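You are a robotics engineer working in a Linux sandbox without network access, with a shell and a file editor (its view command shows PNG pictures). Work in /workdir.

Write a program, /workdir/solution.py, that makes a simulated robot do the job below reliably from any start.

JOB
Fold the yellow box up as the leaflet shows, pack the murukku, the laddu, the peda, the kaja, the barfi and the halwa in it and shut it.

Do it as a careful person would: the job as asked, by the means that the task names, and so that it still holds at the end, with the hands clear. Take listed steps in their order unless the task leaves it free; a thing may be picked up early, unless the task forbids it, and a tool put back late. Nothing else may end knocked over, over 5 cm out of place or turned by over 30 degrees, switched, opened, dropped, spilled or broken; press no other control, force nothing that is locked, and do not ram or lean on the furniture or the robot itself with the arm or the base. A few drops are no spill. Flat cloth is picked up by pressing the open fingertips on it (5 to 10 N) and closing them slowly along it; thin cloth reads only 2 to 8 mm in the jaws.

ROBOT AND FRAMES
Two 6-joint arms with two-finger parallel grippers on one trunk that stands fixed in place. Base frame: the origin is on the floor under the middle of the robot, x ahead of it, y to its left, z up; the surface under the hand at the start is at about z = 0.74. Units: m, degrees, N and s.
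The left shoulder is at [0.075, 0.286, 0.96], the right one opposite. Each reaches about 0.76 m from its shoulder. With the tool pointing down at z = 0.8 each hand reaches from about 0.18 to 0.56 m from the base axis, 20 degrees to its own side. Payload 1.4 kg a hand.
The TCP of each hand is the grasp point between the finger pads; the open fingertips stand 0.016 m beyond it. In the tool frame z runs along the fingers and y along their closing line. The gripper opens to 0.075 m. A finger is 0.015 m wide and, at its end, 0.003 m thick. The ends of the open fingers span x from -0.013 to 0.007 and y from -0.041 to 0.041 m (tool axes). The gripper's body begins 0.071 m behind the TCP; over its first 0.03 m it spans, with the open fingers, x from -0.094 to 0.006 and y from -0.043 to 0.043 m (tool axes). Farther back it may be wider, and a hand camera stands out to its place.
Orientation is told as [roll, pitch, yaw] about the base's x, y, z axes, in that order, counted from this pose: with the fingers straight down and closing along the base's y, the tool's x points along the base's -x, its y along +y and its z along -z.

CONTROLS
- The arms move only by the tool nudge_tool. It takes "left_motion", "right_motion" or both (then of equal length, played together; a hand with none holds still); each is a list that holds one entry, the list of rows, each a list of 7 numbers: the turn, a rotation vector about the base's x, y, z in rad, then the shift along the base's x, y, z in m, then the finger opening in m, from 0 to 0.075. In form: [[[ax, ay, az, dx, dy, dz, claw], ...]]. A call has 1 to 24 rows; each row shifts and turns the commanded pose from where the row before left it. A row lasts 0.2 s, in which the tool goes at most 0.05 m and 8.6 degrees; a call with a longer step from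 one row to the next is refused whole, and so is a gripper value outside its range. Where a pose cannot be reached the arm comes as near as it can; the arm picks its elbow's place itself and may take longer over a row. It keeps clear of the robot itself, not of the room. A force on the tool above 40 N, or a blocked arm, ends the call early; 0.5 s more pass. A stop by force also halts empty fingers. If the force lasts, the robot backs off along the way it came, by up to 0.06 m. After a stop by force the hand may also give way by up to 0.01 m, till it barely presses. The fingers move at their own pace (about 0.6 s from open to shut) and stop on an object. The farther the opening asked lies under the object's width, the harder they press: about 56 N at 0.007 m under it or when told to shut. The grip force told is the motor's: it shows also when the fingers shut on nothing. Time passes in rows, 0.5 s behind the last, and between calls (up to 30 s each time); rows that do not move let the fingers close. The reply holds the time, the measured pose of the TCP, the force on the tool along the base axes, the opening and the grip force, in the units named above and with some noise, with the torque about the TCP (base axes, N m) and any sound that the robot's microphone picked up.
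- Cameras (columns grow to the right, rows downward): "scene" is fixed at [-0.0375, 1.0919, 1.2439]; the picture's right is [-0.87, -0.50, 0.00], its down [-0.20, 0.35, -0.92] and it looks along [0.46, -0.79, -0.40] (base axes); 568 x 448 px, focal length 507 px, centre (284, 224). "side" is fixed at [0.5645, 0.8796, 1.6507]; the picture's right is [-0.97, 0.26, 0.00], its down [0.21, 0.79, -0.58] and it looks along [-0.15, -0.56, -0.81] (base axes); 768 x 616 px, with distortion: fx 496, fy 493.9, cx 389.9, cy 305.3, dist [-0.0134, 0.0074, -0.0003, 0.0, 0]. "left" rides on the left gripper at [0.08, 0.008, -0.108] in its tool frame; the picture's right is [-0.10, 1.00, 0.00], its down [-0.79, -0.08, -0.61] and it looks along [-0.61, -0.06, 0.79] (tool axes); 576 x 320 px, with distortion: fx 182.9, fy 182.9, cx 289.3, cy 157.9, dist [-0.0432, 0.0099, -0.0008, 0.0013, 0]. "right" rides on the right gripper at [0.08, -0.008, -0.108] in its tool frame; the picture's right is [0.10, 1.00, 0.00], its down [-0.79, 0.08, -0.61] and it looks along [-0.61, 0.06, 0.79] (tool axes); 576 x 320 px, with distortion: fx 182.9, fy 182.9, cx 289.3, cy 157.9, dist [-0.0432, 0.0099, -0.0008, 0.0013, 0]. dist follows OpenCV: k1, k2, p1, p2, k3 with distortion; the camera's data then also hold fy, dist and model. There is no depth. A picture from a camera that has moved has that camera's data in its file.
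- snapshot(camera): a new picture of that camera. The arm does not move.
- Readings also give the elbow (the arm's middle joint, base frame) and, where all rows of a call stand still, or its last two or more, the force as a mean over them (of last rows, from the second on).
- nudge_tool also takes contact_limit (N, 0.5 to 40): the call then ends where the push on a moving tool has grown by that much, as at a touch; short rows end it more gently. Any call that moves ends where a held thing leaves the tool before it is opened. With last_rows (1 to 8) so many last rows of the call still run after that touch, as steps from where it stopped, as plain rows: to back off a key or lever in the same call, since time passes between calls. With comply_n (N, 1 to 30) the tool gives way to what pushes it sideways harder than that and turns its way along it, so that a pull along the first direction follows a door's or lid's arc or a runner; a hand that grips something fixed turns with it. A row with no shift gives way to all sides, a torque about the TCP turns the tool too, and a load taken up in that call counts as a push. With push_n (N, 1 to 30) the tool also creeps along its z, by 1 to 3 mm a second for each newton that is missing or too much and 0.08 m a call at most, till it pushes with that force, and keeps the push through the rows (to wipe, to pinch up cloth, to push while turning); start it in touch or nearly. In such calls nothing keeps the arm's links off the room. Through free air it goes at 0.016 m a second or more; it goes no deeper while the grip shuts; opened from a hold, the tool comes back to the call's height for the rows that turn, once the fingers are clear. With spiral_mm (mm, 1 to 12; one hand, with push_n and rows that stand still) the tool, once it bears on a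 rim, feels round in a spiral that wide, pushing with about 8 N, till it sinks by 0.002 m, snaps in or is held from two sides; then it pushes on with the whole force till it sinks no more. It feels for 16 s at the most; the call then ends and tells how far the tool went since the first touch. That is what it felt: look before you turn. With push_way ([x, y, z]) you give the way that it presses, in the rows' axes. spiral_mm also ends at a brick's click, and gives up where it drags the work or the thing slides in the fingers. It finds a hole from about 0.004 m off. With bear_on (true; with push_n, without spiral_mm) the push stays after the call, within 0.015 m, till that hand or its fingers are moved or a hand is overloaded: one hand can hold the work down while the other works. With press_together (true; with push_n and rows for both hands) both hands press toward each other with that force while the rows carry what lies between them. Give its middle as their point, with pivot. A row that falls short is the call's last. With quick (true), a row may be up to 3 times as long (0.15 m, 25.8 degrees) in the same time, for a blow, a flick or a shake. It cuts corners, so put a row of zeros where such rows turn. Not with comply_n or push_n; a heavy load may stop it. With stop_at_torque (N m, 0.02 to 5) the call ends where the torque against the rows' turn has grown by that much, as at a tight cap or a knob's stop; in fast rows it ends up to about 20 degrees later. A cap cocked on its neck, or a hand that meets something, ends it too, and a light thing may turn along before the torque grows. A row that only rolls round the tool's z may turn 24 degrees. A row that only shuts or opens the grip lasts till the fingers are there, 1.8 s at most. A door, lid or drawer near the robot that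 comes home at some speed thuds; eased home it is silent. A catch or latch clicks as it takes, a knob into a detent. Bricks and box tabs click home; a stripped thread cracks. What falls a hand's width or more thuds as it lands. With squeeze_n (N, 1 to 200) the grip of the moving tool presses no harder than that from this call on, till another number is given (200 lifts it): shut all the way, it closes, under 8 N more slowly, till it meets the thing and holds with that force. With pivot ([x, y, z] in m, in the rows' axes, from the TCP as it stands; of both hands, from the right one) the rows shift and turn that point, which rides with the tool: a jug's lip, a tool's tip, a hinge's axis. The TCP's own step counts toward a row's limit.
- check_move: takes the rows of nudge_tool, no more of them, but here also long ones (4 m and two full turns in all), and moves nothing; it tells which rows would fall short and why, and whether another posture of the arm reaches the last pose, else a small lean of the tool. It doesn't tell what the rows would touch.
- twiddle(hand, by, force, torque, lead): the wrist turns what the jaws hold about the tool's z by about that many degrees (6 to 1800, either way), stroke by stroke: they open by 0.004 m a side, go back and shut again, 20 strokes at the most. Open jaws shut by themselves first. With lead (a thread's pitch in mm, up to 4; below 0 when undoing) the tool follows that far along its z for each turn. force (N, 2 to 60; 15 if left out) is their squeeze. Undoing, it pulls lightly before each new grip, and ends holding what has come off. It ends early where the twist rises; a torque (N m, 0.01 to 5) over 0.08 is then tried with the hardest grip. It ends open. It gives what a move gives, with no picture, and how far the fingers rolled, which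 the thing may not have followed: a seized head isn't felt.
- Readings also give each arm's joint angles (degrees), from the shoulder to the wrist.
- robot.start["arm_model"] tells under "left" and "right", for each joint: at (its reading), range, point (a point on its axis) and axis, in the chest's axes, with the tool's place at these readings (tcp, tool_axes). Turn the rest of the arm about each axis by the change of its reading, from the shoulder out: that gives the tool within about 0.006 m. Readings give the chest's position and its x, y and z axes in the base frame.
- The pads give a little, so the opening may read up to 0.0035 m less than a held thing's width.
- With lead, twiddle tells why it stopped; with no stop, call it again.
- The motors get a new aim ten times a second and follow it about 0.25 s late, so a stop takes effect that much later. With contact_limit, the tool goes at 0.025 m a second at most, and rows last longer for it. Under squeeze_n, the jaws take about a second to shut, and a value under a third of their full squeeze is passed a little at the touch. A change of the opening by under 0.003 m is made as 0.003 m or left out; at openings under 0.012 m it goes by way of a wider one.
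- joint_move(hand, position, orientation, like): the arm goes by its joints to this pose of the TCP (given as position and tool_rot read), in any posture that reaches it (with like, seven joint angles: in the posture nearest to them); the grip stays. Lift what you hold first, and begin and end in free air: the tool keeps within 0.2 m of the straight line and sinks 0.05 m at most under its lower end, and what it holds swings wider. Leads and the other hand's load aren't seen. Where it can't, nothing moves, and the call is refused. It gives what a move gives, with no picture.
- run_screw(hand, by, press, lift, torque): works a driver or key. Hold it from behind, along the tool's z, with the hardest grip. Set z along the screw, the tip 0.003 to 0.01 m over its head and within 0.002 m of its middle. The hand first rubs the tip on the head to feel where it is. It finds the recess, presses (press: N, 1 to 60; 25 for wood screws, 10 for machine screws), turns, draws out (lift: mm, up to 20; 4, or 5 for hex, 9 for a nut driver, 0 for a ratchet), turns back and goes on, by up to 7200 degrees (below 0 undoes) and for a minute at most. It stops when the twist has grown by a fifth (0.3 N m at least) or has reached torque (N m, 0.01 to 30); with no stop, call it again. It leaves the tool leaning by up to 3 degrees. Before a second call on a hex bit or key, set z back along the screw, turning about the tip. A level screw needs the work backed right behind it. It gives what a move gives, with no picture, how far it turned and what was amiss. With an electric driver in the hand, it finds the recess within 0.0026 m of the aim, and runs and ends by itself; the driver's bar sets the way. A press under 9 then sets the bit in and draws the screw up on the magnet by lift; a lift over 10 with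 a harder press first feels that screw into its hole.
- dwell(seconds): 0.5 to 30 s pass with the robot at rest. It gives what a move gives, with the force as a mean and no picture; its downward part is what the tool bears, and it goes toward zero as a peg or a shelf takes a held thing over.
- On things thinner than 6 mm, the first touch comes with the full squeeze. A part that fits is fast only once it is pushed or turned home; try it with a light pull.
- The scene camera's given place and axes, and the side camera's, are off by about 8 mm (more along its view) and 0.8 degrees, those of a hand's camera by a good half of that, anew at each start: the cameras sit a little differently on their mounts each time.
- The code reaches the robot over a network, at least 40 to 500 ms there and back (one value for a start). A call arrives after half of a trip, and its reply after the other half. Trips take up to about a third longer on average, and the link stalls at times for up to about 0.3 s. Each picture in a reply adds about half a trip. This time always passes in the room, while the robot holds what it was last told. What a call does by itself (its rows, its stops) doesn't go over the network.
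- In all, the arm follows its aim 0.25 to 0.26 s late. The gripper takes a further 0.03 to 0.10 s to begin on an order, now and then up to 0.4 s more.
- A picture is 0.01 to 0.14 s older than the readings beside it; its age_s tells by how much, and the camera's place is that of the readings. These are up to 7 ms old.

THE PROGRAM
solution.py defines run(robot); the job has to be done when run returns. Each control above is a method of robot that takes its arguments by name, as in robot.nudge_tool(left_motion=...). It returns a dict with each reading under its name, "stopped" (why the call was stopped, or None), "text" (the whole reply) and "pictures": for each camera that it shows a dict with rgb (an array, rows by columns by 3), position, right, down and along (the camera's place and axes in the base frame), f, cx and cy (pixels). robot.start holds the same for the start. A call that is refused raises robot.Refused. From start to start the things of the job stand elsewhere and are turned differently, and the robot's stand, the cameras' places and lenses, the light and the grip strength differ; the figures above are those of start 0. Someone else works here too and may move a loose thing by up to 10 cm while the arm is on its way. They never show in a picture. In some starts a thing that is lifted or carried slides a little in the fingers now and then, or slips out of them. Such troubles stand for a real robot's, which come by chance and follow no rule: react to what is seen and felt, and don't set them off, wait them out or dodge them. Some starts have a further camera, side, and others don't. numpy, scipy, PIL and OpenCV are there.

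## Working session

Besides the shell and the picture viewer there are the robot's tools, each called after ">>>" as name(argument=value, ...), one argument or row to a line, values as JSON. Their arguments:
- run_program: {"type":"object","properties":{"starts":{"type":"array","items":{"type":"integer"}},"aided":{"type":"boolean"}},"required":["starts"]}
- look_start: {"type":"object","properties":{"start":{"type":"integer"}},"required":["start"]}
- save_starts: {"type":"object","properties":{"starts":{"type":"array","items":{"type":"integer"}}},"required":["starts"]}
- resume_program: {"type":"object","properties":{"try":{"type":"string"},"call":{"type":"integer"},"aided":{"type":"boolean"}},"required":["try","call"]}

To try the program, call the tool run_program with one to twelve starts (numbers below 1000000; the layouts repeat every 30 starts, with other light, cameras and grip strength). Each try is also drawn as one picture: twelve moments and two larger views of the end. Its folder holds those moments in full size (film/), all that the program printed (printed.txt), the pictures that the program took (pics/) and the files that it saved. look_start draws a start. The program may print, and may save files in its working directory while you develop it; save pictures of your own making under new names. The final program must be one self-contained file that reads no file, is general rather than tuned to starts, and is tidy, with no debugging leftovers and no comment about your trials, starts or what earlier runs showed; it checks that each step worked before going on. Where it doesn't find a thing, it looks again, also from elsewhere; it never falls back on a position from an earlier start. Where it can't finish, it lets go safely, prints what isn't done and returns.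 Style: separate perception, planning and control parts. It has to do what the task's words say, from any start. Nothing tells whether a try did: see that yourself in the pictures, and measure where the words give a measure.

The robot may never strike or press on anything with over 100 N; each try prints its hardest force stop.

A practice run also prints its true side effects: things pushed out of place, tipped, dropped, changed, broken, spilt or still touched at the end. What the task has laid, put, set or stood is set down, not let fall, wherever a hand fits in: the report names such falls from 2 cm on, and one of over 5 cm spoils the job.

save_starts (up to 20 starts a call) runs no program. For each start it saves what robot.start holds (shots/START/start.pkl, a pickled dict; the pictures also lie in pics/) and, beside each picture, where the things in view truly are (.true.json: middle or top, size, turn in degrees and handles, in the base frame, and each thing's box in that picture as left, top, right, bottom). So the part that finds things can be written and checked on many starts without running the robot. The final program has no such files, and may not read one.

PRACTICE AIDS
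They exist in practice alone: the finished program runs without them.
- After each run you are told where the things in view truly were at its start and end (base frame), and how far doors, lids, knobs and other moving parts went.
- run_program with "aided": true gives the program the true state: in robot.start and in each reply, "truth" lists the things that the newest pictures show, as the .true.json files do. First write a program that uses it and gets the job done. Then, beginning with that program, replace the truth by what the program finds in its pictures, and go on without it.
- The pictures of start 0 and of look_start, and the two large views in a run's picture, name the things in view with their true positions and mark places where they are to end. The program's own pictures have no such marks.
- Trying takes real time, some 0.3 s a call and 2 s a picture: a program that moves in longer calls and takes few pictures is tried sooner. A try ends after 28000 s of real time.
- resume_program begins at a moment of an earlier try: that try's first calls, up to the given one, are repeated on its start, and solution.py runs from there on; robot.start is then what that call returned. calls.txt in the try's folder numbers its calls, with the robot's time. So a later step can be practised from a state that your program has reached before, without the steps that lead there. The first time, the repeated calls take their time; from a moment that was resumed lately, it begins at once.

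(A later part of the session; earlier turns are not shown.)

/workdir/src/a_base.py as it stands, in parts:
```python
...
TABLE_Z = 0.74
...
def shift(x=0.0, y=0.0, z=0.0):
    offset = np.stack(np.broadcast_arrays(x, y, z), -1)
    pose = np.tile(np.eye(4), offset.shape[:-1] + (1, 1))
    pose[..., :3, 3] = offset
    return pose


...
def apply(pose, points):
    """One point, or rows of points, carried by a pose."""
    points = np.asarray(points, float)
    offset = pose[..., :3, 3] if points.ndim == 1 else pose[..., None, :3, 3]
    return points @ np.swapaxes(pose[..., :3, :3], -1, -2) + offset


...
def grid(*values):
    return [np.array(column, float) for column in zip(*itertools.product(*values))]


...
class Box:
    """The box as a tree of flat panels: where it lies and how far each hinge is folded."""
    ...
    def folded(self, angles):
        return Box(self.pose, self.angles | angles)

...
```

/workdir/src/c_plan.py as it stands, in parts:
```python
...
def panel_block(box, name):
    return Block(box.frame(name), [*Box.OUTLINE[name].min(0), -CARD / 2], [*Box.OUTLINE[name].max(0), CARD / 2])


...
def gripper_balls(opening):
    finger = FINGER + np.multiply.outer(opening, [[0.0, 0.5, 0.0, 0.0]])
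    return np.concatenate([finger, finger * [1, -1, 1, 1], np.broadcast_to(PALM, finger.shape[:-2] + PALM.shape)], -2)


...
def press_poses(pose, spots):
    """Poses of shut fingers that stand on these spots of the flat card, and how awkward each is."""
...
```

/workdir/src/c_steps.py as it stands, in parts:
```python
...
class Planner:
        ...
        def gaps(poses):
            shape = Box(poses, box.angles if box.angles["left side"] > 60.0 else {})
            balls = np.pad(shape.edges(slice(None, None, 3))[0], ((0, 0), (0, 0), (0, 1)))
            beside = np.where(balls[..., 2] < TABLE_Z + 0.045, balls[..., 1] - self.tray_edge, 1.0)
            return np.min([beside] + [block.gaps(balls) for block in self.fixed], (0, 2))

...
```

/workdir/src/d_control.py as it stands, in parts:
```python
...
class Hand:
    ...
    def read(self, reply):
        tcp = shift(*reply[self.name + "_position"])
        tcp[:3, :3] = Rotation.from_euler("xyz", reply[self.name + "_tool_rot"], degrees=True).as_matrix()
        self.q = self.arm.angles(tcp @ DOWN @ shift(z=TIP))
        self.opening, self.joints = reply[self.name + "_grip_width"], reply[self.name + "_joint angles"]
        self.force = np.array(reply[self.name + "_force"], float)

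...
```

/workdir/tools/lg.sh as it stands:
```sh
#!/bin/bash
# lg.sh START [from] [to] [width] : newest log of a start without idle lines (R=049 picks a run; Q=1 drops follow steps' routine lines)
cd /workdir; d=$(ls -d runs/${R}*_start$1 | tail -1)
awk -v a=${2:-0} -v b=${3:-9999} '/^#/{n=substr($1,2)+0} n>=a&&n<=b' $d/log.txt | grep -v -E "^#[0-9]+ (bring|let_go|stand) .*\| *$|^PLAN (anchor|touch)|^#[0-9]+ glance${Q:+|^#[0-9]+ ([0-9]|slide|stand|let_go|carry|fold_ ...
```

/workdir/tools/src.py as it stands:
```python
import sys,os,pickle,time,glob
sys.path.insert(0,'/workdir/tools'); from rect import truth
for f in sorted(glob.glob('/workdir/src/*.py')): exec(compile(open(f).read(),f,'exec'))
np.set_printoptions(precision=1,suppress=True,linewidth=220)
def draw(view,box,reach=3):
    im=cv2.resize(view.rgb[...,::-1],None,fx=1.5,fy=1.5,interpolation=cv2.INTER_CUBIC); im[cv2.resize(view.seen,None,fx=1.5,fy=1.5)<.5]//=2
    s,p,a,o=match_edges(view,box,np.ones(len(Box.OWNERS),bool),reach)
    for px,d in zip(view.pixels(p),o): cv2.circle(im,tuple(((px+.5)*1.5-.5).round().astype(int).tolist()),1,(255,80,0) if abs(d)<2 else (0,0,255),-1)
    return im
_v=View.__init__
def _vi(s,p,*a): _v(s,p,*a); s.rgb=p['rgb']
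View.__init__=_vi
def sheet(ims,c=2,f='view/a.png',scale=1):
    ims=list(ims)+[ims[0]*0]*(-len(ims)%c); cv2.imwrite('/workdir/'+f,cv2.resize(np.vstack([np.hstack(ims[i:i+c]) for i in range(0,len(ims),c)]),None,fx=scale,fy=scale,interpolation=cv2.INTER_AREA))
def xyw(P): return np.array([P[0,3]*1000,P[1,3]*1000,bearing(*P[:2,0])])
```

```bash
cd /workdir; R=070 tools/lg.sh 21 345 460 170 | grep -v "bring\|glance" | head -90
```

```text
#347 LOOK 387/427 450,79,-3 e 0,1,0 fw=21(-0) ls=90(-2) lfe=90(-1) rs=88(-0) rfe=82(-1)
PLAN move the box l0:0.99 r0:0.99 gap 58
#352 carry l 0,105,36 e -2,3,4 F -3,5,0 r 0,-105,36 e 3,-1,1 F -1,-7,-1 | 451,77,-4 fw=18 rs=90
#353 carry l 0,127,86 e 1,1,-2 F -1,0,-1 r 0,-127,86 e 2,2,1 F -1,1,0
#357 LOOK 351/385 450,77,-4 e -1,0,0 ls=90(-2) rs=90(-0)
PLAN roll the front wall l24:0.54 r469:0.82 gap 22
#362 stand r 5,-45,6 e 0,-2,-1 F 0,1,6 | rs=88
#363 hold_down r 5,-45,6 e -1,-1,0 F -2,-2,15 | rs=87
#364 roll_front l -196,54,18 e 2,4,2 F -8,2,2 r 5,-45,6 e 1,-2,0 F 3,-2,14 | fw=17
#365 10/218 t2.0 l -191,54,33 e 3,3,0 F -4,1,0 | 452,77,-4 fw=24
#366 21/218 t1.8 l -182,54,47 e 1,3,0 F -4,0,-1 | fw=30 iw=2 wt=2
#367 31/218 t1.8 l -173,54,59 e 1,3,0 F -3,0,1 | 452,77,-5 fw=36 iw=4 wt=4
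#368 40/218 t1.8 l -161,54,70 e 0,2,0 F -3,1,0 | fw=43 iw=5 rfe=83 wt=6
#369 48/218 t1.8 l -149,54,79 e -1,2,0 F -4,2,0 | fw=50 iw=6 rfe=84 rs=86 wt=7
#370 56/218 t1.8 l -135,54,86 e -3,1,0 F -4,1,1 | fw=56 iw=7 rfe=85 wt=8
#371 63/218 t2.0 l -123,54,91 e -4,2,0 F -5,2,1 | fw=63 rfe=86
#372 69/218 t2.5 l -112,54,94 e 0,2,1 F -4,2,0 | fw=71 rfe=87
#373 78/218 t2.5 l -96,54,96 e 2,1,2 F -3,2,1 | fw=80 rfe=88
#374 93/218 t2.3 l -79,54,94 e 1,-1,0 F -4,1,1 | fw=90 iw=6 rfe=90 wt=7
#375 123/218 t2.2 l -72,54,82 e -5,0,3 F -5,-1,5 g26 | iw=13 rfe=91 wt=27
#376 141/218 t2.7 l -74,54,71 e 1,-2,0 F -1,0,5 g44 | fw=91 iw=14 lfe=92 rfe=93 wt=53
#377 161/218 t2.7 l -77,54,56 e 2,-3,1 F 1,0,6 g60 | fw=90 iw=18 rfe=94 rs=87 wt=70
#378 180/218 t2.8 l -72,54,43 e 0,-2,4 F -2,-1,7 g52 | fw=88 iw=29 rfe=92 wt=77
#379 198/218 t3.3 l -72,54,32 e 1,-2,1 F 0,0,5 g44 | iw=51 rfe=91 rs=88 wt=76
#380 218/218 t3.5 l -75,54,23 e 3,-3,-4 F 0,-1,4 g34 | 451,77,-5 iw=70 rfe=89 wt=78
#381 pinch_home l -81,54,11 e 2,-1,-1 F 2,-2,2 g15 | fw=89 iw=99 lfe=90 rfe=90 wt=73
#383 STOP pinch_home stopped in row 7 (left hand): the arm was blocked; the commanded pose is now the measured one | 447,80,-4 t4 fw=90 iw=109 wt=71
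#383 FAIL stopped in row 7 (left hand): the arm was blocked; the commanded pose is now the measured one
#384 retreat l -87,54,10 e 1,-2,0 F 1,0,0 g55 r 1,-42,11 e -1,-3,-3 F 0,0,0 | 448,79,-3 fw=56 iw=62 rfe=87 wt=44
#385 retreat l -95,55,70 e 3,-2,0 F 0,1,-2 g55 | 456,78,-4 fw=51 rfe=86
#386 retreat r 3,-71,63 e -3,-4,-8 F 3,2,0 | 455,77,-4 rfe=83 rs=84
#392 LOOK 438/462 454,77,-4 e -1,-1,0 fw=50(-2) wt=57(+12) iw=49(-13) lbe=84 rbe=89(-5)
PLAN move the box l1:0.98 r3:0.97 gap 68
#397 carry l 0,104,36 e 1,1,4 F -1,6,1 r 0,-104,36 e 2,0,6 F -3,-7,-0 | 456,76,-5 rfe=89 rs=92
#398 carry l 0,126,86 e 1,0,-2 F 0,0,-1 r 0,-126,86 e 0,0,1 F 0,0,-1
#402 LOOK 423/450 454,75,-5 e -2,-1,0 ls=90(-2) rs=92(-0) rfe=82(-7) rbe=89(-5)
PLAN roll the front wall l24:0.62 r458:0.79 gap 23
#407 stand r 5,-25,5 e -3,1,-1 F 0,2,7 | 456,75,-5
#408 hold_down r 5,-25,5 e -3,1,0 F -1,1,15
#409 roll_front l -89,54,64 e 1,-1,1 F -2,1,0 r 5,-25,5 e -3,1,0 F -2,0,15
#410 14/81 t2.0 l -91,54,57 e -8,4,-5 F 1,-1,1 g37 | fw=50 iw=71 wt=50
#411 23/81 t0.9 l -78,54,50 e -2,3,-1 F 0,-1,-1 g51 | fw=67 iw=67 wt=47
#412 28/81 t1.2 l -66,54,49 e -5,2,-2 F -5,0,1 g42 | fw=81 iw=64 wt=45
#413 44/81 t2.1 l -67,54,40 e -2,1,-2 F -3,1,2 g42 | fw=84 iw=71 rfe=90 wt=51
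#414 77/81 t1.8 l -74,54,24 e 2,0,0 F -1,2,0 g35 | fw=86 iw=86 wt=58
#415 pinch_home l -81,54,11 e -1,-1,-3 F 0,-1,0 g9 | fw=90 iw=110 wt=70
#416 pinch_home l -81,54,11 e 1,-1,-2 F 7,-1,-1 g14 | iw=111 wt=64
#417 pinch_home l -83,54,11 e 0,-2,-3 F 0,1,0 g9 | 455,76,-4 iw=108 wt=72
#418 pinch_home l -83,54,11 e 0,0,-3 F -6,2,-1 g9 | iw=106 wt=74
#419 pinch_home l -81,54,11 e 0,-1,-1 F 7,-2,1 g16 | 455,76,-4 t1 fw=89 iw=107 ls=91 rbe=93 wt=65
#420 pinch_home l -83,54,11 e -1,-1,-2 F 0,2,0 g9 | 455,77,-4 fw=90 iw=109 wt=71
#421 pinch_home l -83,54,11 e -1,0,-2 F -5,2,0 g9 | 455,76,-4 iw=107 ls=92 wt=73
#422 roll_front l -83,54,81 e 3,2,2 F 1,0,-2 g60 r 5,-25,5 e -4,2,0 F 0,1,15 | fw=52 iw=65 lfe=89 ls=91 rfe=88 rs=91 wt=44
#423 let_go r 5,-25,65 e -1,3,2 F -1,-1,-2 | 455,77,-4
#427 LOOK 422/457 452,77,-4 e -2,-1,0 fw=51(-1) wt=58(+14) iw=50(-15) lbe=83 rfe=82(-6) rbe=88(-5)
PLAN roll the front wall l24:0.10 r458:0.61 gap 23
PLAN move the box l18:0.96 r4:0.97 gap 98
PLAN move the box l4:0.99 r15:0.93 gap 40
#432 carry l -15,104,36 e -6,-2,-3 F 2,3,-2 r 0,-106,36 e 0,4,4 F -2,-5,1 | 446,76,1 iw=64 ls=92 rfe=89 rs=92
#433 carry l -17,126,86 e -1,-1,-1 F 1,0,-1 r 2,-128,86 e 1,1,0 F 0,1,-2 | 446,75,1
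#437 LOOK 378/403 444,76,1 e -2,0,0 ls=91(-1) rs=91(-1) rfe=82(-7) rbe=89(-4)
PLAN roll the front wall l23:0.32 r560:0.45 gap 19
#442 stand r 35,-25,7 e -1,-2,1 F -1,0,12 | rfe=88 rs=91
#443 hold_down r 35,-25,7 e 1,-6,0 F -3,1,18 | rfe=87 rs=90
#444 roll_front l -90,24,61 e 0,-2,2 F -2,2,1 r 35,-25,7 e 1,-6,0 F -3,0,17
#445 12/77 t2.0 l -94,24,55 e -5,2,-4 F 2,-1,1 g40 | fw=51 iw=72 rfe=88 wt=49
#446 19/77 t1.2 l -82,24,50 e -1,2,-4 F 1,-2,0 g52 | fw=61 iw=71 wt=48
#447 30/77 t1.2 l -69,24,46 e -3,0,0 F -3,2,2 g42 | fw=80 iw=67 rfe=89 wt=46
#448 59/77 t1.3 l -73,24,32 e 2,-1,0 F -1,0,2 g39 | fw=83 iw=79 lfe=90 wt=55
#449 77/77 t1.3 l -77,24,25 e 4,-2,1 F -1,2,2 g34 | fw=86 iw=87 wt=57
#450 pinch_home l -81,24,11 e 0,-2,-6 F 3,-1,0 g9 | fw=90 iw=112 rfe=90 wt=68
#452 STOP pinch_home stopped in row 7 (left hand): the arm was blocked; the commanded pose is now the measured one | 445,76,1 t2 bw=-2 iw=110 rbe=92 wt=69
#452 FAIL stopped in row 7 (left hand): the arm was blocked; the commanded pose is now the measured one
#453 retreat l -82,23,5 e 5,-2,2 F 0,-2,2 g55 r 33,-28,11 e -3,-3,-4 F 2,1,0 | 448,76,2 bw=0 fw=57 iw=66 rbe=83 rfe=88 wt=44
#454 retreat l -90,24,64 e 4,-1,2 F 0,0,-1 g55 | 452,76,2 fw=52 rfe=87 rs=89
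#455 retreat r 33,-66,58 e 1,-3,-11 F 5,1,-1 | 452,75,2 rfe=85 rs=87
```

```bash
cd /workdir; cat src/c_plan.py
```

```text
# ======================================================================== planning

DICE = np.random.default_rng(0)


class Failure(Exception):
    """A step did not work."""


class Hitch(Failure):
    """A move ended early but gently: something slid between the fingers, or a pose was not quite in reach."""


class Block:
    """An obstacle: the space between two corners in some frame."""

    def __init__(self, pose, low, high):
        self.half = (np.array(high) - low) / 2
        self.into = inverse(pose @ shift(*(low + self.half)))

    def grown(self, by):
        return Block(inverse(self.into), -self.half - by, self.half + by)

    def gaps(self, balls):
        beyond = np.abs(apply(self.into, balls[..., :3])) - self.half
        return norm(np.maximum(beyond, 0.0)) + np.minimum(beyond.max(-1), 0.0) - balls[..., 3]


def panel_block(box, name):
    return Block(box.frame(name), [*Box.OUTLINE[name].min(0), -CARD / 2], [*Box.OUTLINE[name].max(0), CARD / 2])


def panel_blocks(box, without=()):
    return [panel_block(box, name) for name in Box.PANELS if name not in without and box.corners(name)[..., 2].max() > TABLE_Z + 0.01]


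STAND = Block(np.eye(4), [-0.4, -0.6, TABLE_Z], [0.16, 0.6, 0.89])
# Balls (x, y, z, radius) that cover one finger and the rest of a hand, from the point between the fingertips.
FINGER = np.array([(0, 2, -3, 3), (-4, 3, -14, 6), (-2, 5, -30, 6), (-3, 8, -50, 8), (-22, 8, -50, 8), (-6, 10, -72, 11), (-33, 10, -72, 11),
                   (-11, 4, -22, 6), (-18, 5, -30, 6), (-25, 5, -37, 6), (-32, 6, -43, 6), (-40, 6, -50, 7), (-49, 6, -58, 7),
                   (-60, 8, -68, 9), (-73, 6, -73, 7), (-84, 4, -76, 6)]) / 1000
PALM = np.array([(x, y, -97, 14) for x in (-76, -44, -10) for y in (-29, 0, 29)]
                + [(-44, 0, z, 31) for z in (-125, -155, -185, -215)]
                + [(-82, 0, -118, 16), (10, 0, -132, 9), (35, 0, -132, 9), (60, 0, -132, 9), (88, 0, -134, 20)]) / 1000


def gripper_balls(opening):
    finger = FINGER + np.multiply.outer(opening, [[0.0, 0.5, 0.0, 0.0]])
    return np.concatenate([finger, finger * [1, -1, 1, 1], np.broadcast_to(PALM, finger.shape[:-2] + PALM.shape)], -2)


def arm_balls(arm, q, opening, mount=np.eye(4)):
    """Balls that cover a hand and its arm."""
    pose, _, points, links = arm.chain(q)
    gripper = gripper_balls(np.broadcast_to(opening, q.shape[:-1]))
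    parts = np.linspace(0.0, 1.0, 6)[:, None]
    centres = [apply(pose, gripper[..., :3]), apply(links[..., 3, :, :], arm.points[4] + [[0, 0, 0.026], [-0.04, 0, 0.026]]),
               points[..., 3:4, :] * (1 - parts) + points[..., 2:3, :] * parts,
               points[..., 2:3, :] * (1 - parts) + points[..., 1:2, :] * parts]
    centres = apply(mount, np.concatenate(centres, -2))
    radii = np.r_[FINGER[:, 3], FINGER[:, 3], PALM[:, 3], 0.037, 0.03, [0.04] * 6, [0.044] * 6]
    return np.concatenate([centres, np.broadcast_to(radii[:, None], centres.shape[:-1] + (1,))], -1)


def ball_gaps(balls, others):
    """Distance from each ball to the nearest of the others."""
    others = others.reshape(-1, 4)
    nearest = (cdist(balls.reshape(-1, 4)[:, :3], others[:, :3]) - others[:, 3]).min(1)
    return nearest.reshape(balls.shape[:-1]) - balls[..., 3]


class Postures:
    """A batch of postures of one arm, both as it truly stands and as the robot takes it to be commanded."""

    def __init__(self, arm, q, opening=0.0, force=np.zeros(3)):
        command = q + arm.give(q, force)
        self.true = arm_balls(arm, q + arm.errors[:6], opening, arm.mount(arm.errors))
        self.told = arm_balls(arm, command, opening)
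        self.room = np.minimum(np.minimum(arm.room(q), arm.room(command)), np.minimum(q[..., 2] - 24.0, q[..., 1] + 60.0))

    def slack(self, blocks):
        """Free space in m round each posture. A degree to a joint's limit counts as a millimetre."""
        hand = self.told[..., :-12, :]
        own = norm(hand[..., None, :3] - self.told[..., None, -5:, :3]) - hand[..., 3:] - 0.036
        gaps = [(self.room[..., None] - 3.0) / 1000, own.min(-1), STAND.gaps(hand) - 0.016,
                STAND.gaps(self.true[..., :-12, :]), np.where(self.true[..., 3] > 0.0065, self.true[..., 2] - self.true[..., 3] - TABLE_Z, 1.0)]
        return functools.reduce(np.minimum, [gap.min(-1) for gap in gaps + [block.gaps(self.true) for block in blocks]])

    def slack_to(self, other):
        return np.minimum(ball_gaps(self.true, other.true), ball_gaps(self.told, other.told) - 0.005).min(-1)

    def __getitem__(self, which):
        part = copy.copy(self)
        part.true, part.told, part.room = self.true[which], self.told[which], self.room[which]
        return part


def leaning(ahead=0.0, left=0.0, yaw=0.0):
    """Tool axes with the fingers pointing down, and ahead and to the left by these angles."""
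    return turn(X, left) @ turn(-Y, ahead) @ turn(Z, yaw) @ DOWN


def tilted(pose, angle):
    """The box's pose when it is tilted back over the foot of its front wall."""
    return pose @ shift(-0.088) @ turn(-Y, angle) @ shift(0.088)


def merit(slack, enough=0.015):
    return np.where(slack > 0.0, np.sqrt(np.clip(slack / enough, 0.0, 1.0)), -np.inf)


def finger_corners(height):
    """The corners of the shut fingers at some height above the point between their tips."""
    x, y = grid((-1.0, 1.0), (-1.0, 1.0))
    height = np.asarray(height)[..., None] + 0.0 * x
    return np.stack([0.006 * x - 0.65 * height * (x < 0.0), y * (0.004 + 0.2 * height), -height], -1)


def bulge(axes, way, height=0.0):
    """How far the shut fingers stand out that way from the point between their tips, at some height above it."""
    return ((np.asarray(way)[..., None, :] @ axes[..., :3, :3]) * finger_corners(height)).sum(-1).max(-1)[..., None]


class Options:
    """Ways in which a hand could do one thing: paths of poses, rated by the free space round them."""

    def __init__(self, hand, paths, costs, blocks, opening=0.0, force=np.zeros(3), keep=150):
        count = paths.shape[1]
        some = np.arange(count) if count < 20 else np.linspace(0, count - 1, 9).round().astype(int)
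        q = hand.arm.solve(paths[:, some])
        reached = np.flatnonzero(hand.arm.room(q).min(1) > 3.0)
        postures = Postures(hand.arm, q[reached], np.broadcast_to(opening, count)[some], np.broadcast_to(force, (count, 3))[some])
        scores = merit(postures.slack(blocks).min(1)) - costs[reached] - hand.variety * DICE.random(len(reached))
        order = np.argsort(-scores)[:min(keep, np.isfinite(scores).sum())]
        self.hand, self.numbers, self.scores, self.postures = hand, reached[order], scores[order], postures[order]
        self.paths = paths[self.numbers]
        if os.environ.get('OPT'): print(hand.name, 'paths', len(paths), np.isfinite(costs).sum(), 'reached', len(reached), np.isfinite(costs[reached]).sum(), 'free', len(order), (postures.slack(blocks)[postures.slack(blocks).min(1).argmax()] * 1000).round() if len(reached) else q[hand.arm.room(q).min(1).argmax()][[0, -1]], file=sys.stdout)  # DEV


def best_one(choices, task):
    """The path that rates best among these options, under its hand."""
    best = max(choices, key=lambda options: options.scores.max(initial=-np.inf))
    if not len(best.scores):
        raise Failure("no hand has room to " + task)
    note(task, best.hand.name[0], best.numbers[0], round(best.scores[0], 2))  # DEV
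    return {best.hand: best.paths[0]}


def best_pair(choices, task):
    """Of pairs of options for the two hands, the two paths that go best together, each under its hand."""
    best, top = None, -np.inf
    for first, second in choices:
        for k, score in enumerate(first.scores[:25] if len(second.scores) else ()):
            if score + second.scores[0] + 1.0 <= top:
                break
            crossed = np.maximum(first.hand.side * (second.paths[:, 0, 1, 3] - first.paths[k, 0, 1, 3]), 0.0)
            totals = score + second.scores + merit(second.postures.slack_to(first.postures[k]).min(1), 0.025) - 10.0 * crossed
            if totals.max() > top:
                best, top = ((first, k), (second, totals.argmax())), totals.max()
    if best is None:
        raise Failure("the hands have no room to " + task)
    note(task, *[f'{o.hand.name[0]}{o.numbers[k]}:{o.scores[k]:.2f}' for o, k in best], f'gap {best[0][0].postures[best[0][1]].slack_to(best[1][0].postures[best[1][1]]).min() * 1000:.0f}')  # DEV
    return {options.hand: options.paths[k] for options, k in best}


def press_poses(pose, spots):
    """Poses of shut fingers that stand on these spots of the flat card, and how awkward each is."""
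    ahead, left, yaw = grid((0, 15, 30, 42), (-40, -27, -14, 0, 14, 27, 40), (-100, -65, -30, 0, 30, 65, 100))
    axes = (pose @ leaning(ahead, left, yaw))[:, None]
    points = apply(pose, np.c_[spots, np.full(len(spots), CARD)])
    poses = placed(axes, points + bulge(axes, -Z) * Z).reshape(-1, 4, 4)
    return poses, 0.8 * (1.0 + poses[:, 2, 2]) + np.repeat(np.abs(yaw), len(spots)) / 2000


def pinch_poses(spots, ways):
    """In a panel's frame, poses of jaws round it: their tips at one of the spots and pointing one of the ways."""
    spot, way, flip = grid(range(len(spots)), ways, (0, 180))
    r, t = np.array(spots)[spot.astype(int)].T
    return shift(r, t) @ turn(Z, way) @ turn(Y, 90.0) @ turn(Z, 90.0 + flip)


def route(arm, start, goal, opening, blocks, other, margin):
    """Joint angles of a free way from start to goal, or None."""
    def raised(q, heights):
        return arm.solve(shift(z=heights) @ arm.pose(q))

    def slack(q):
        postures = Postures(arm, q, opening)
        return np.minimum(postures.slack(blocks), postures.slack_to(other))

    if Postures(arm, goal, opening).slack_to(other) < margin:
        return None
    heights = grid((0.0, 0.04, 0.09, 0.15), (0.0, 0.04, 0.09, 0.15))
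    corners = np.stack([raised(start, heights[0]), raised(goal, heights[1])], 1)
    detours = np.tile(corners, (8, 1, 1)) + DICE.normal(0.0, 15.0, (8 * len(corners), 1, 6))
    parts = np.linspace(0.0, 1.0, 10)[:, None]
    for vias in (corners, detours):
        ways = np.concatenate([np.broadcast_to(start, vias[:, :1].shape), vias, np.broadcast_to(goal, vias[:, :1].shape)], 1)
        q = (ways[:, :-1, None] * (1 - parts) + ways[:, 1:, None] * parts).reshape(len(ways), -1, 6)
        ends = [slack(end) - 0.003 + 0.0007 * norm(q - end) for end in (start, goal)]
        spare = (slack(q) - np.minimum(0.012, np.minimum(*ends))).min(1)
        score = np.where(spare > margin / 3 - 0.006, 10000 * np.minimum(spare, 0.002) - norm(np.diff(ways, axis=1)).sum(1), -np.inf)
        if np.isfinite(score.max()):
            return ways[score.argmax(), 1:]
    return None


def plan_moves(hands, goals, blocks):
    """Stages of free ways that take hands to their goals: together, one after the other, or with one making way first."""
    def swept(hand, way):
        corners = np.vstack([hand.aim, way])
        return Postures(hand.arm, np.linspace(corners[:-1], corners[1:], 6).reshape(-1, 6), WIDE)

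    moves = list(goals.items())
    orders = [moves, moves[::-1]]
    orders += [[(hand, hand.parked())] + order for order in orders for hand in hands if hand is not order[0][0] and not hand.holding()]
    for margin, order in itertools.product((0.015, 0.0), orders):
        at, stages = {hand: hand.aim for hand in hands}, []
        for hand, pose in order:
            other = hands[hand is hands[0]]
            way = route(hand.arm, at[hand], hand.arm.solve(pose), max(hand.grip, hand.opening), blocks,
                        Postures(other.arm, at[other], other.opening), margin)
            if way is None:
                break
            at[hand] = way[-1]
            stages.append((hand, way))
        else:
            together = len(stages) == 2 and swept(*stages[0]).slack_to(swept(*stages[1])).min() > 0.015
            return [dict(stages)] if together else [dict([stage]) for stage in stages]
    raise Failure("no free way for the hands")


note = lambda *a: None  # DEV
```

```bash
cd /workdir; sed -n '/^class Box/,$p' src/a_base.py; cat tools/off.py; ls runs/070_start20 | head -50; ls runs/070_start20/film
```

```text
class Box:
    """The box as a tree of flat panels: where it lies and how far each hinge is folded."""

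    PANELS = list(pattern())
    PARENT = {name: panel[0] for name, panel in pattern().items()}
    FLAT = {name: shift(u / 1000, v / 1000, CARD / 2) @ turn(Z, way) for name, (_, u, v, way, _) in pattern().items()}
    OUTLINE = {name: np.array(panel[4]) / 1000 for name, panel in pattern().items()}
    SAMPLES = edge_samples()
    OWNERS = SAMPLES[:, 0].astype(int)
    RIMS = np.array([name.endswith(("side", "ear")) for name in PANELS])[OWNERS]    # cut edges that come to face upward
    LATCHED = {"front wall": 90.0, "wall top": 82.0, "inner wall": 98.0, "left front ear": 90.0, "right front ear": 90.0}

    def __init__(self, pose, angles=None):
        self.pose = pose
        self.angles = dict.fromkeys(self.PANELS, 0.0) | (angles or {})

    def folded(self, angles):
        return Box(self.pose, self.angles | angles)

    def at(self, pose):
        return Box(pose, self.angles)

    def braced(self):
        """Whether the ears stiffen the sides enough for the box to be carried between two hands."""
        return min(self.angles[name] for name in self.PANELS if name.endswith("ear")) > 50.0

    @classmethod
    def hangs_on(cls, name, hinges):
        return name is not None and (name in hinges or cls.hangs_on(cls.PARENT[name], hinges))

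    @classmethod
    def moved_by(cls, hinges):
        """Which of the edge samples these hinges move."""
        return np.array([cls.hangs_on(name, hinges) for name in cls.PANELS])[cls.OWNERS]

    def frame(self, name, angle=None):
        """A panel's pose, if need be at other angles of its own hinge."""
        parent = self.PARENT[name]
        if parent is None:
            return self.pose @ self.FLAT[name]
        angle = self.angles[name] if angle is None else angle
        return self.frame(parent) @ (inverse(self.FLAT[parent]) @ self.FLAT[name]) @ turn(-Y, angle)

    def frames(self):
        return np.stack(np.broadcast_arrays(*map(self.frame, self.PANELS)), -3)

    def edges(self, chosen=slice(None)):
        """The edge samples' places, their ways out of their panels, and the panels' normals."""
        frames, (_, r, t, out_r, out_t) = self.frames()[..., self.OWNERS[chosen], :3, :], self.SAMPLES[chosen].T[..., None]
        return frames[..., 3] + r * frames[..., 0] + t * frames[..., 1], out_r * frames[..., 0] + out_t * frames[..., 1], frames[..., 2]

    def held(self):
        """The angles of those hinges that other panels keep in place."""
        held = self.LATCHED if self.angles["front wall"] > 84.0 and self.angles["inner wall"] > 85.0 else {}
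        if self.angles["back wall"] + self.angles["lid"] > 138.0:
            held = held | {"back wall": 89.5} | {hand + " wing": 89.0 for hand in HANDS if self.angles[hand + " wing"] > 80.0}
        return held | ({"tuck flap": 92.0} if self.angles["lid"] > 76.0 and self.angles["tuck flap"] > 85.0 else {})

    def hides(self, points, eye):
        """Whether a panel lies between the eye and each of these points."""
        hidden = np.zeros(len(points), bool)
        for into, outline in zip(inverse(self.frames()), self.OUTLINE.values()):
            near, far = apply(into, eye), apply(into, points)
            crossings = (near + (far - near) * (abs(near[2]) / (abs(near[2]) + np.abs(far[:, 2:]))))[:, :2]
            hidden |= (np.sign(near[2]) * far[:, 2] < -0.0005) & ((crossings > outline.min(0)) & (crossings < outline.max(0))).all(1)
        return hidden

    def corners(self, name):
        return apply(self.frame(name), np.pad(self.OUTLINE[name], ((0, 0), (0, 1))))

    def holds(self, pose):
        """Whether a sweet at this pose lies on the floor, inside the walls."""
        return (np.abs(inverse(self.pose) @ pose)[:2, 3] < (0.076, 0.086)).all()


# Length, width and height of the sweets, in the order of packing.
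SWEETS = {"murukku": (0.050, 0.050, 0.017), "laddu": (0.037, 0.037, 0.034), "peda": (0.042, 0.042, 0.018),
          "kaja": (0.038, 0.029, 0.019), "barfi": (0.040, 0.040, 0.018), "halwa": (0.044, 0.030, 0.020)}
ROUND = ("murukku", "laddu", "peda")
TRAY = np.array([0.28, 0.20, 0.014])
TRAY_Z = TABLE_Z + 0.004    # the tray's floor


exec(open('/workdir/tools/src.py').read()); exec(open('/workdir/dev/devtools.py').read())
os.chdir('/tmp')
class R0: start={}; Refused=Exception
def load(st): return setup(R0,st)
def views_of(raw):
    out=[]
    for p,arm,way,op,balls in raw:
        p=dict(p); p['rgb']=cv2.imdecode(p['rgb'],1); out.append(View(p,blank(Arm,arm),way,op,balls))
    return out
calls.txt
film
film.png
glance0035.pkl
glance0087.pkl
glance0099.pkl
glance0154.pkl
glance0166.pkl
glance0186.pkl
glance0203.pkl
glance0223.pkl
glance0235.pkl
glance0257.pkl
glance0277.pkl
glance0287.pkl
glance0296.pkl
glance0307.pkl
glance0317.pkl
glance0346.pkl
glance0356.pkl
glance0366.pkl
glance0389.pkl
glance0424.pkl
glance0434.pkl
glance0444.pkl
glance0466.pkl
glance0474.pkl
log.txt
look0083.pkl
look0095.pkl
look0150.pkl
look0162.pkl
look0182.pkl
look0198.pkl
look0219.pkl
look0231.pkl
look0253.pkl
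look0273.pkl
look0283.pkl
look0293.pkl
look0303.pkl
look0313.pkl
look0342.pkl
look0352.pkl
look0362.pkl
look0384.pkl
look0420.pkl
look0430.pkl
look0440.pkl
look0462.pkl
00_0s.png
01_42s.png
02_82s.png
03_119s.png
04_174s.png
05_244s.png
06_344s.png
07_476s.png
08_663s.png
09_781s.png
10_913s.png
11_1028s.png
```

```bash
cd /workdir; sed -n '/^def pattern/,/^def edge_samples/p' src/a_base.py; cat dev/devtools.py; python3 - <<'E'
exec(open('/workdir/tools/off.py').read())
ahead, left, yaw = grid((0, 15, 30, 42), (-40, -27, -14, 0, 14, 27, 40), (-100, -65, -30, 0, 30, 65, 100))
spots = [(u, v) for u in (0.005, 0.035) for v in (-0.065, -0.045, -0.025, 0.025, 0.045, 0.065)]
for n in (1142,1159,469,458,560):
    k,s=divmod(n,12); print(n,ahead[k],left[k],yaw[k],spots[s])
E
```

```text
def pattern():
    """The blank in mm. For each panel: its parent, its hinge's place, the way it points, and its outline.

    The box's x runs from the front wall to the lid. A panel's own x runs out from its hinge, its y along
    the hinge and its z out of its inner face.
    """
    panels = {
        "floor": (None, 0.0, 0.0, 0, mirrored([(-85.0, -95.0), (85.0, -95.0)])),
        "front wall": ("floor", -86.6, 0.0, 180, mirrored([(0.0, -96.0), (50.9, -96.0)])),
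        "wall top": ("front wall", -137.5, 0.0, 180, mirrored([(0.0, -94.2), (6.8, -94.2)])),
        "inner wall": ("wall top", -144.3, 0.0, 180, mirrored(
            [(0.0, -94.2), (50.0, -91.5), (50.0, -72.0), (52.9, -71.0), (52.9, -37.0), (50.0, -36.0)])),
        "back wall": ("floor", 86.8, 0.0, 0, mirrored([(0.0, -96.0), (50.7, -96.0)])),
        "lid": ("back wall", 137.5, 0.0, 0, mirrored([(0.0, -92.2), (164.5, -92.2)])),
        "tuck flap": ("lid", 302.0, 0.0, 0, mirrored([(0.0, -87.7), (43.0, -75.7)])),
    }
    ear = [(0.0, 3.0), (60.0, 3.0), (60.0, 39.5), (40.5, 49.8), (0.0, 49.8)]
    wing = [(0.0, 7.2), (1.8, 7.2), (16.3, 14.0), (32.3, 32.5), (43.1, 55.5), (43.1, 141.5), (0.0, 158.2)]
    for name, side in (("left", 1), ("right", -1)):
        panels[name + " side"] = ("floor", 0.0, side * 96.5, side * 90, mirrored([(0.0, -85.0), (51.5, -85.0)]))
        panels[name + " front ear"] = (name + " side", -83.0, side * 96.5, 180, [(r, -side * t) for r, t in ear])
        panels[name + " back ear"] = (name + " side", 83.0, side * 96.5, 0, [(r, side * t) for r, t in ear])
        panels[name + " wing"] = ("lid", 137.5, side * 92.2, side * 90, [(r, -side * t) for r, t in wing])
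    return panels


def edge_samples(step=7.0):
import pickle, sys, time, os, traceback
np.set_printoptions(precision=1, suppress=True, linewidth=220, legacy='1.25')
KEY = {n: ''.join(w[0] for w in n.split()) for n in Box.PANELS}
def fmt(v, d=0): return ','.join(f'{x:.{d}f}'.replace('-0', '0') if abs(x) < .5 and d == 0 else f'{x:.{d}f}' for x in v)
def xyw(P): return np.array([P[0, 3] * 1000, P[1, 3] * 1000, bearing(*P[:2, 0])])
class Spy:
    """wraps the robot: remembers truth, logs"""
    def __init__(s, robot):
        s.r = robot; s.start = robot.start; s.Refused = robot.Refused; s.T = {}; s.now = {}; s.n = 0; s.note(robot.start); s.out = open('log.txt', 'w'); s.last = robot.start; s.shown = {}; s.t0 = time.time()
    def note(s, r, keep=False):
        if 'truth' in r: s.now = (s.now if keep else {}) | {t['name'].replace('yellow box ', '').replace('lid wing', 'wing').replace('lid flap', 'tuck flap'): t for t in r['truth']}; s.T.update(s.now)
    def say(s, *a): print(*a, file=s.out, flush=True)
    def __getattr__(s, name):
        def call(**kw):
            r = getattr(s.r, name)(**kw); s.n += 1; s.note(r, name == 'snapshot')
            if 't' in r: s.last = r
            return r
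        return call
    def pose(s):
        b = s.now.get('yellow box')
        if b: return shift(*b['centre'][:2], TABLE_Z) @ turn(Z, b['yaw'] + 90.0)
        f, k = s.now.get('left side'), s.now.get('right side')
        if f and k: f, k = np.array(f['pivot']), np.array(k['pivot']); return shift(*(f + k)[:2] / 2, TABLE_Z) @ turn(Z, bearing(*(f - k)[:2]) - 90)
    def angles(s):
        b = s.now.get('yellow box'); items = {}
        if b: items['box'] = f"{b['centre'][0]*1000:.0f},{b['centre'][1]*1000:.0f},{b['yaw']+90:.0f}" + (f" t{b['tilt']}" if b['tilt'] else '')
        for n, t in sorted(s.now.items()):
            if 'now' in t: items[n] = f"{KEY.get(n, n)}={round(t['now'])}"
        out = [v for k, v in items.items() if s.shown.get(k, v[:v.find('=')] + '=0') != v]; s.shown.update(items)
        return '| ' + ' '.join(out)
class DevRig(Rig):
    tag = ''; job = None
    def play(s, rest=1, squeeze=FIRM):
        moving = [h for h in s.hands if h.rows]; tag = s.tag or sys._getframe(1).f_code.co_name; s.tag = ''
        try: Rig.play(s, rest, squeeze)
        except Failure as e: s.robot.say(f'#{s.robot.n} STOP {tag}', str(e)[:200], s.robot.angles()); raise
        I = inverse(s.job.frame); txt = ''
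        for h in moving:
            a, b = I @ h.goal(), I @ h.pose()
            txt += f" {h.name[0]} {fmt(a[:3,3]*1000)} e {fmt((b-a)[:3,3]*1000)} F {fmt(I[:3,:3]@h.force)}" + (f" g{h.opening*1000:.0f}" if h.opening > .001 else '')
        s.robot.say(f"#{s.robot.n} {tag}{txt}", s.robot.angles())
    def view(s, hand, reply=None):
        reply = reply or s.robot.snapshot(camera=hand.name); v = Rig.view(s, hand, reply); p = dict(reply['pictures'][hand.name]); p['rgb'] = cv2.imencode('.png', p['rgb'])[1]
        v.raw = (p, copy.copy(hand.arm), hand.way, hand.opening, s.other(hand).postures().true); return v
class DevJob(Job):
    gauge = frame = np.eye(4); trust = False
    def dump(s, kind, views, *more):
        pickle.dump(([v.raw for v in views], s.rig.robot.now, s.truth(), s.gauge, *more), open(f'{kind}{s.rig.robot.n:04d}.pkl', 'wb'))
    def truth(s):
        P = s.rig.robot.pose(); now = s.rig.robot.now
        return (None if P is None else s.gauge @ P), {n: now[n]['now'] for n in Box.PANELS if n in now and 'now' in now[n]}
    def take_views(s, targets, wish):
        s.seen = Job.take_views(s, targets, wish); return s.seen
    def survey(s):
        Job.survey(s); spy = s.rig.robot; s.frame = s.box.pose
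        if 'yellow box' in spy.T:
            spy.now = dict(spy.T); s.gauge = s.box.pose @ inverse(spy.pose()); t = spy.T.get('pink tray')
            spy.say('LOOK box', fmt(xyw(s.box.pose)), 'gauge', fmt(xyw(s.box.pose) - xyw(spy.pose()), 1), 'tray', fmt(xyw(s.tray)), t and fmt((s.tray[:2, 3] - apply(s.gauge, t['centre'])[:2]) * 1000))
        s.save()
    def judge(s, views, found):
        spy = s.rig.robot; P, A = s.truth(); s.dump('look', views, (s.box.pose, s.box.angles), s.doubts); wide, due, shown = find_box.log
        txt = f"#{spy.n} LOOK {'wide ' * wide}{shown.sum():.0f}/{due.sum():.0f}"
        if found:
            e = np.zeros(3) if P is None else xyw(inverse(P) @ found.pose); doubted = [n for d in s.doubts for n in d]
            txt += f" {fmt(xyw(found.pose))} e {fmt(e)} " + ' '.join(f"{KEY[n]}={a:.0f}" + (f"({a - A[n]:+.0f})" if n in A else '') for n, a in found.angles.items() if n in doubted or abs(a - A.get(n, a)) > 4 and n not in FRONT[1:])
            if not s.trust and (norm(e[:2]) > 6 or abs(e[2]) > 3 or any(abs(found.angles[n] - A[n]) > (14 if n in FRONT[1:] or 'wing' in n or 'tuck' in n else 8) for n in A)):
                txt += ' WRONG'; found = Box(found.pose if P is None else P, found.angles | A)
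            s.frame = found.pose
        elif not s.trust and P is not None: txt += ' NONE'; found = Box(P, s.box.angles | A); s.frame = P
        spy.say(txt); return found
    def judge_glance(s, views):
        P, A = s.truth(); s.dump('glance', views, (s.box.pose, s.box.angles))
        s.rig.robot.say(f"#{s.rig.robot.n} {'glance' if s.wary else 'ALARM'}", fmt(box_has_moved.log), '' if P is None else 'true ' + fmt(xyw(inverse(P) @ s.box.pose)))
    def judge_sweets(s, found):
        T = s.rig.robot.now; txt = ''
        if len(found) != 1: s.dump('sweets', s.seen, s.tray, s.sweets())
        for n, (d, p) in found.items():
            txt += f" {n[:3]} {d:.1f}"
            if n in T: txt += f" e {fmt((p[:2, 3] - apply(s.gauge, T[n]['centre'])[:2]) * 1000)}" + ('' if n in ROUND else f",{wrap(bearing(*p[:2, 0]) - T[n]['yaw'], 90 if n == 'barfi' else 180):.0f}")
        s.rig.robot.say(f"#{s.rig.robot.n} SWEETS" + txt)
    def look(s):
        Job.look(s); s.save()
    def attempt(s, act, failures):
        def wrapped():
            try: act()
            except Failure as e: s.rig.robot.say(f'#{s.rig.robot.n} FAIL', str(e)[:120]); raise
        return Job.attempt(s, wrapped, failures)
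    def save(s):
        hands = [{k: v for k, v in h.__dict__.items() if k != 'arm'} | {'arm': h.arm.__dict__} for h in s.rig.hands]
        job = {k: v for k, v in s.__dict__.items() if k not in ('rig', 'planner', 'box', 'seen')}
        pickle.dump((s.rig.robot.n, hands, job, (s.box.pose, s.box.angles), [b.__dict__ for b in s.planner.fixed], s.rig.robot.T), open(f'state{s.rig.robot.n}.pkl', 'wb'))
import copyreg
copyreg.pickle(Arm, lambda a: (dict, (a.__dict__,)))
Arm.__copy__ = lambda a: dict(a.__dict__)
def blank(cls, d): o = cls.__new__(cls); o.__dict__.update(d); return o
def setup(robot, state=None, cls=DevJob):
    global note
    spy = Spy(robot); note = lambda *a: a[0] != 'look' and spy.say('PLAN', *a)
    if not state: rig = DevRig(spy); job = cls(rig)
    else:
        spy.n, hands, fields, box, fixed, T = pickle.load(open('/workdir/runs/' + state, 'rb')); spy.T = T | spy.T
        rig = blank(DevRig, {'robot': spy, 'clicks': 0, 'hands': [blank(Hand, h | {'variety': 0.0, 'arm': blank(Arm, h['arm'])}) for h in hands]})
        job = cls(rig); job.__dict__.update(fields); job.box = Box(*box); job.planner.furnish(job.tray); job.planner.fixed = [blank(Block, b) for b in fixed]
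    rig.job = job; return job, rig
def whole(robot, state=None, trust=False, first=0, upto=99, cls=DevJob, most=1500):
    job, rig = setup(robot, state, cls); job.trust = trust; spy = rig.robot
    for task, act, goal in ([('find', job.survey, None)] * (not state) + job.steps()[first:upto]):
        try: job.achieve(act, goal); spy.say(f"#{spy.n} DONE {task} t={spy.last['t']:.0f} real={time.time() - spy.t0:.0f} cpu={time.process_time():.0f}")
        except Failure as e: spy.say('GAVE UP', task, e); print('GAVE UP', task, e); rig.retreat(); break
        except Exception: spy.say('CRASH', traceback.format_exc()[-700:]); print('CRASH', task); return job
        if spy.n > most: break
    with contextlib.suppress(Failure): rig.bring({h: h.parked() for h in rig.hands}, job.planner.blocks(job.box))
    return job
1142 15.0 40.0 30.0 (0.005, -0.025)
1159 15.0 40.0 65.0 (0.035, -0.045)
469 0.0 27.0 30.0 (0.005, -0.045)
458 0.0 27.0 0.0 (0.005, -0.025)
560 0.0 40.0 30.0 (0.035, -0.025)
```

```bash
cd /workdir; for d in runs/06[5-9]_start* runs/070_start*; do awk -v d=${d##*/} '/PLAN roll the front/{p=$0} /hold_down/{h=$0} /roll_front .* r /{if(!seen[p]++ && p!=""){sub(/PLAN roll the front wall /,"",p); n=split(h,a,"|"); print d, p, "|", a[2]; p=""}} /PLAN heard/{print d, "   ", $0}' $d/log.txt; done | cut -c1-110 | awk '{k=$1; if(k!=last) printf "\n%s", $0; else {$1=""; printf " ;%s", $0}; last=k}' | sed 's/PLAN heard//g; s/a sharp click/C/g' | cut -c1-230
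```

```text
065_start0 l24:0.86 r469:0.81 gap 25 |  rs=90 
065_start1 l28:0.65 r1160:0.33 gap 30 |   
065_start2 l28:0.89 r1063:0.86 gap 39 |   
066_start11 l24:0.95 r469:0.86 gap 25 |   ;  click, click
066_start12 l24:0.95 r475:0.72 gap 26 |  463,35,1 ;  click, click
066_start13 l24:0.88 r475:0.74 gap 33 |   ;  click, click
066_start15 l24:0.95 r475:0.76 gap 33 |   ; l24:0.90 r1063:0.78 gap 20 | ; l24:0.87 r475:0.71 gap 34 | ; l34:0.60 r457:0.53 gap 26 | ; l24:0.87 r458:0.82 gap 21 | ; l24:0.75 r475:0.60 gap 33 | ; r25:0.72 l621:0.50 gap 25 | ;  clic
066_start3 l28:0.89 r1063:0.78 gap 33 |   ;  click, click
066_start4 l28:0.95 r1063:0.86 gap 29 |   ;  click, click
066_start5 l24:0.52 r1063:0.84 gap 20 |  
066_start7 l24:0.87 r1148:0.64 gap 30 |  
066_start8 l24:0.86 r475:0.62 gap 25 |   ; l24:0.85 r572:0.69 gap 26 |
067_start10 l28:0.95 r1142:0.53 gap 33 |  rs=88 ; l28:0.85 r1142:0.54 gap 33 | ; l27:0.86 r1148:0.53 gap 30 | ;  click, click
067_start12 l24:0.95 r1063:0.81 gap 19 |   ;  click, click
067_start14 l24:0.95 r475:0.73 gap 20 |   ;  click, click
067_start15 r25:0.95 l21:0.78 gap 19 |   ;  click, click
067_start16 l24:0.83 r1063:0.85 gap 21 |   ;  click, click
067_start17 l24:0.80 r475:0.76 gap 28 |   ;  click, click
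067_start18 l27:0.93 r1148:0.67 gap 25 |   ;  click, click
067_start19 l29:0.74 r1075:0.86 gap 34 |   ;  click, click
067_start4 l28:0.98 r1160:0.75 gap 27 |   ;  click, click
067_start6 l24:0.95 r1148:0.64 gap 30 |   ;  click, click
067_start8 l24:0.48 r572:0.55 gap 24 |   ; l24:0.44 r475:0.44 gap 26 |
067_start9 l24:0.95 r1063:0.87 gap 22 |   ;  click, click
069_start8 l24:0.45 r475:0.76 gap 26 |   ;  click, click
070_start19 l28:0.89 r1063:0.86 gap 32 |   ;  click, click
070_start20 l28:0.98 r1142:0.53 gap 35 |  rs=90 ; l28:0.77 r1142:0.50 gap 35 | ; l27:0.75 r1159:0.44 gap 25 | ; l27:0.78 r1159:0.36 gap 24 | rs=79 ; l27:0.68 r1142:0.43 gap 20 |
070_start21 l24:0.54 r469:0.82 gap 22 |  rs=87 ; l24:0.62 r458:0.79 gap 23 | ; l23:0.32 r560:0.45 gap 19 | rfe=87 rs=90 ; l24:0.57 r458:0.70 gap 22 | ; r25:0.64 l621:0.45 gap 15 | ; r35:0.51 l118:0.40 gap 13 | ; l14:0.03 r458:0.78
070_start22 l24:0.89 r469:0.84 gap 25 |   ;  click, click
070_start23 l24:0.95 r1063:0.81 gap 15 |   ;  click, click
070_start25 l24:0.95 r1063:0.82 gap 24 |   ;  click, click
070_start26 l24:0.95 r1148:0.59 gap 24 |   ;  click, click
070_start27 l24:0.95 r1148:0.64 gap 30 |   ;  click, click
070_start28 l29:0.74 r1063:0.85 gap 47 |   ;  click, click
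070_start29 l28:0.94 r1063:0.85 gap 26 |   ;  click, click
070_start4 l28:0.98 r1063:0.87 gap 29 |   ;  click, click
```

```bash
cd /workdir; python3 - <<'E'
exec(open('/workdir/tools/off.py').read())
spots = [(u, v) for u in (0.005, 0.035) for v in (-0.065, -0.045, -0.025, 0.025, 0.045, 0.065)]
box=Box(shift(0,0,TABLE_Z),{n:90.0 for n in Box.PANELS if 'side' in n or 'ear' in n})
holds,_=press_poses(box.pose,spots)
G=gripper_balls(0.0)
for n in (1142,1159,469,458,560,475,1063,1148,1160,572,1075):
    B=np.c_[apply(holds[n],G[:,:3]),G[:,3]]
    g=panel_block(box,'right side').gaps(B); k=g.argmin()
    txt=f"{n} side {g[k]*1000:.0f} ball {(G[k]*1000).round()} at {((B[k,:3]-[0,0,TABLE_Z])*1000).round()} | cam at {((B[-1,:3]-[0,0,TABLE_Z])*1000).round()} side {g[-1]*1000:.0f} | "
    for top in (30,45,52,60,75,90):
        g=panel_block(box.folded({'front wall':90.,'wall top':top}),'inner wall').gaps(B); k=g.argmin(); txt+=f" {top}:{g[k]*1000:.0f}#{k}"
    print(txt)
E
```

```text
1142 side 5 ball [-10. -29. -97.  14.] at [   2. -104.   71.] | cam at [-103. -129.   64.] side 18 |  30:13#47 45:4#40 52:2#40 60:3#40 75:4#5 90:9#5
1159 side 1 ball [ -6. -10. -72.  11.] at [ 28. -91.  64.] | cam at [ -36. -183.   48.] side 65 |  30:32#40 45:18#40 52:13#40 60:10#40 75:12#40 90:24#40
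469 side 8 ball [ -6. -10. -72.  11.] at [ 15. -83.  68.] | cam at [ -71. -145.  105.] side 50 |  30:30#48 45:30#47 52:28#40 60:27#40 75:24#5 90:23#3
458 side 11 ball [-76. -29. -97.  14.] at [ 81. -95.  78.] | cam at [-83. -86. 124.] side 52 |  30:9#48 45:19#48 52:25#47 60:30#47 75:29#21 90:27#3
560 side 2 ball [-10. -29. -97.  14.] at [  58. -103.   69.] | cam at [ -41. -145.   82.] side 35 |  30:36#49 45:32#49 52:31#49 60:31#49 75:33#49 90:38#49
475 side 8 ball [ -6. -10. -72.  11.] at [ 45. -83.  68.] | cam at [ -41. -145.  105.] side 50 |  30:33#49 45:32#49 52:33#49 60:36#49 75:43#49 90:52#49
1063 side 9 ball [ -6. -10. -72.  11.] at [ 26. -83.  68.] | cam at [ -73. -134.   84.] side 28 |  30:20#49 45:19#47 52:19#47 60:22#47 75:28#49 90:30#49
1148 side 5 ball [-10. -29. -97.  14.] at [  32. -104.   71.] | cam at [ -73. -129.   64.] side 13 |  30:15#49 45:15#49 52:14#47 60:14#47 75:16#49 90:16#49
1160 side 16 ball [ -6. -10. -72.  11.] at [ 28. -71.  64.] | cam at [ -36. -163.   48.] side 45 |  30:32#40 45:18#40 52:13#40 60:10#40 75:12#40 90:24#40
572 side 13 ball [-10. -29. -97.  14.] at [ 66. -90.  80.] | cam at [  -2. -172.   59.] side 54 |  30:55#40 45:42#40 52:38#40 60:35#40 75:36#40 90:44#40
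1075 side 15 ball [ -6. -10. -72.  11.] at [ 28. -77.  71.] | cam at [ -36. -170.   77.] side 56 |  30:31#40 45:18#40 52:14#40 60:12#40 75:17#40 90:29#40
```

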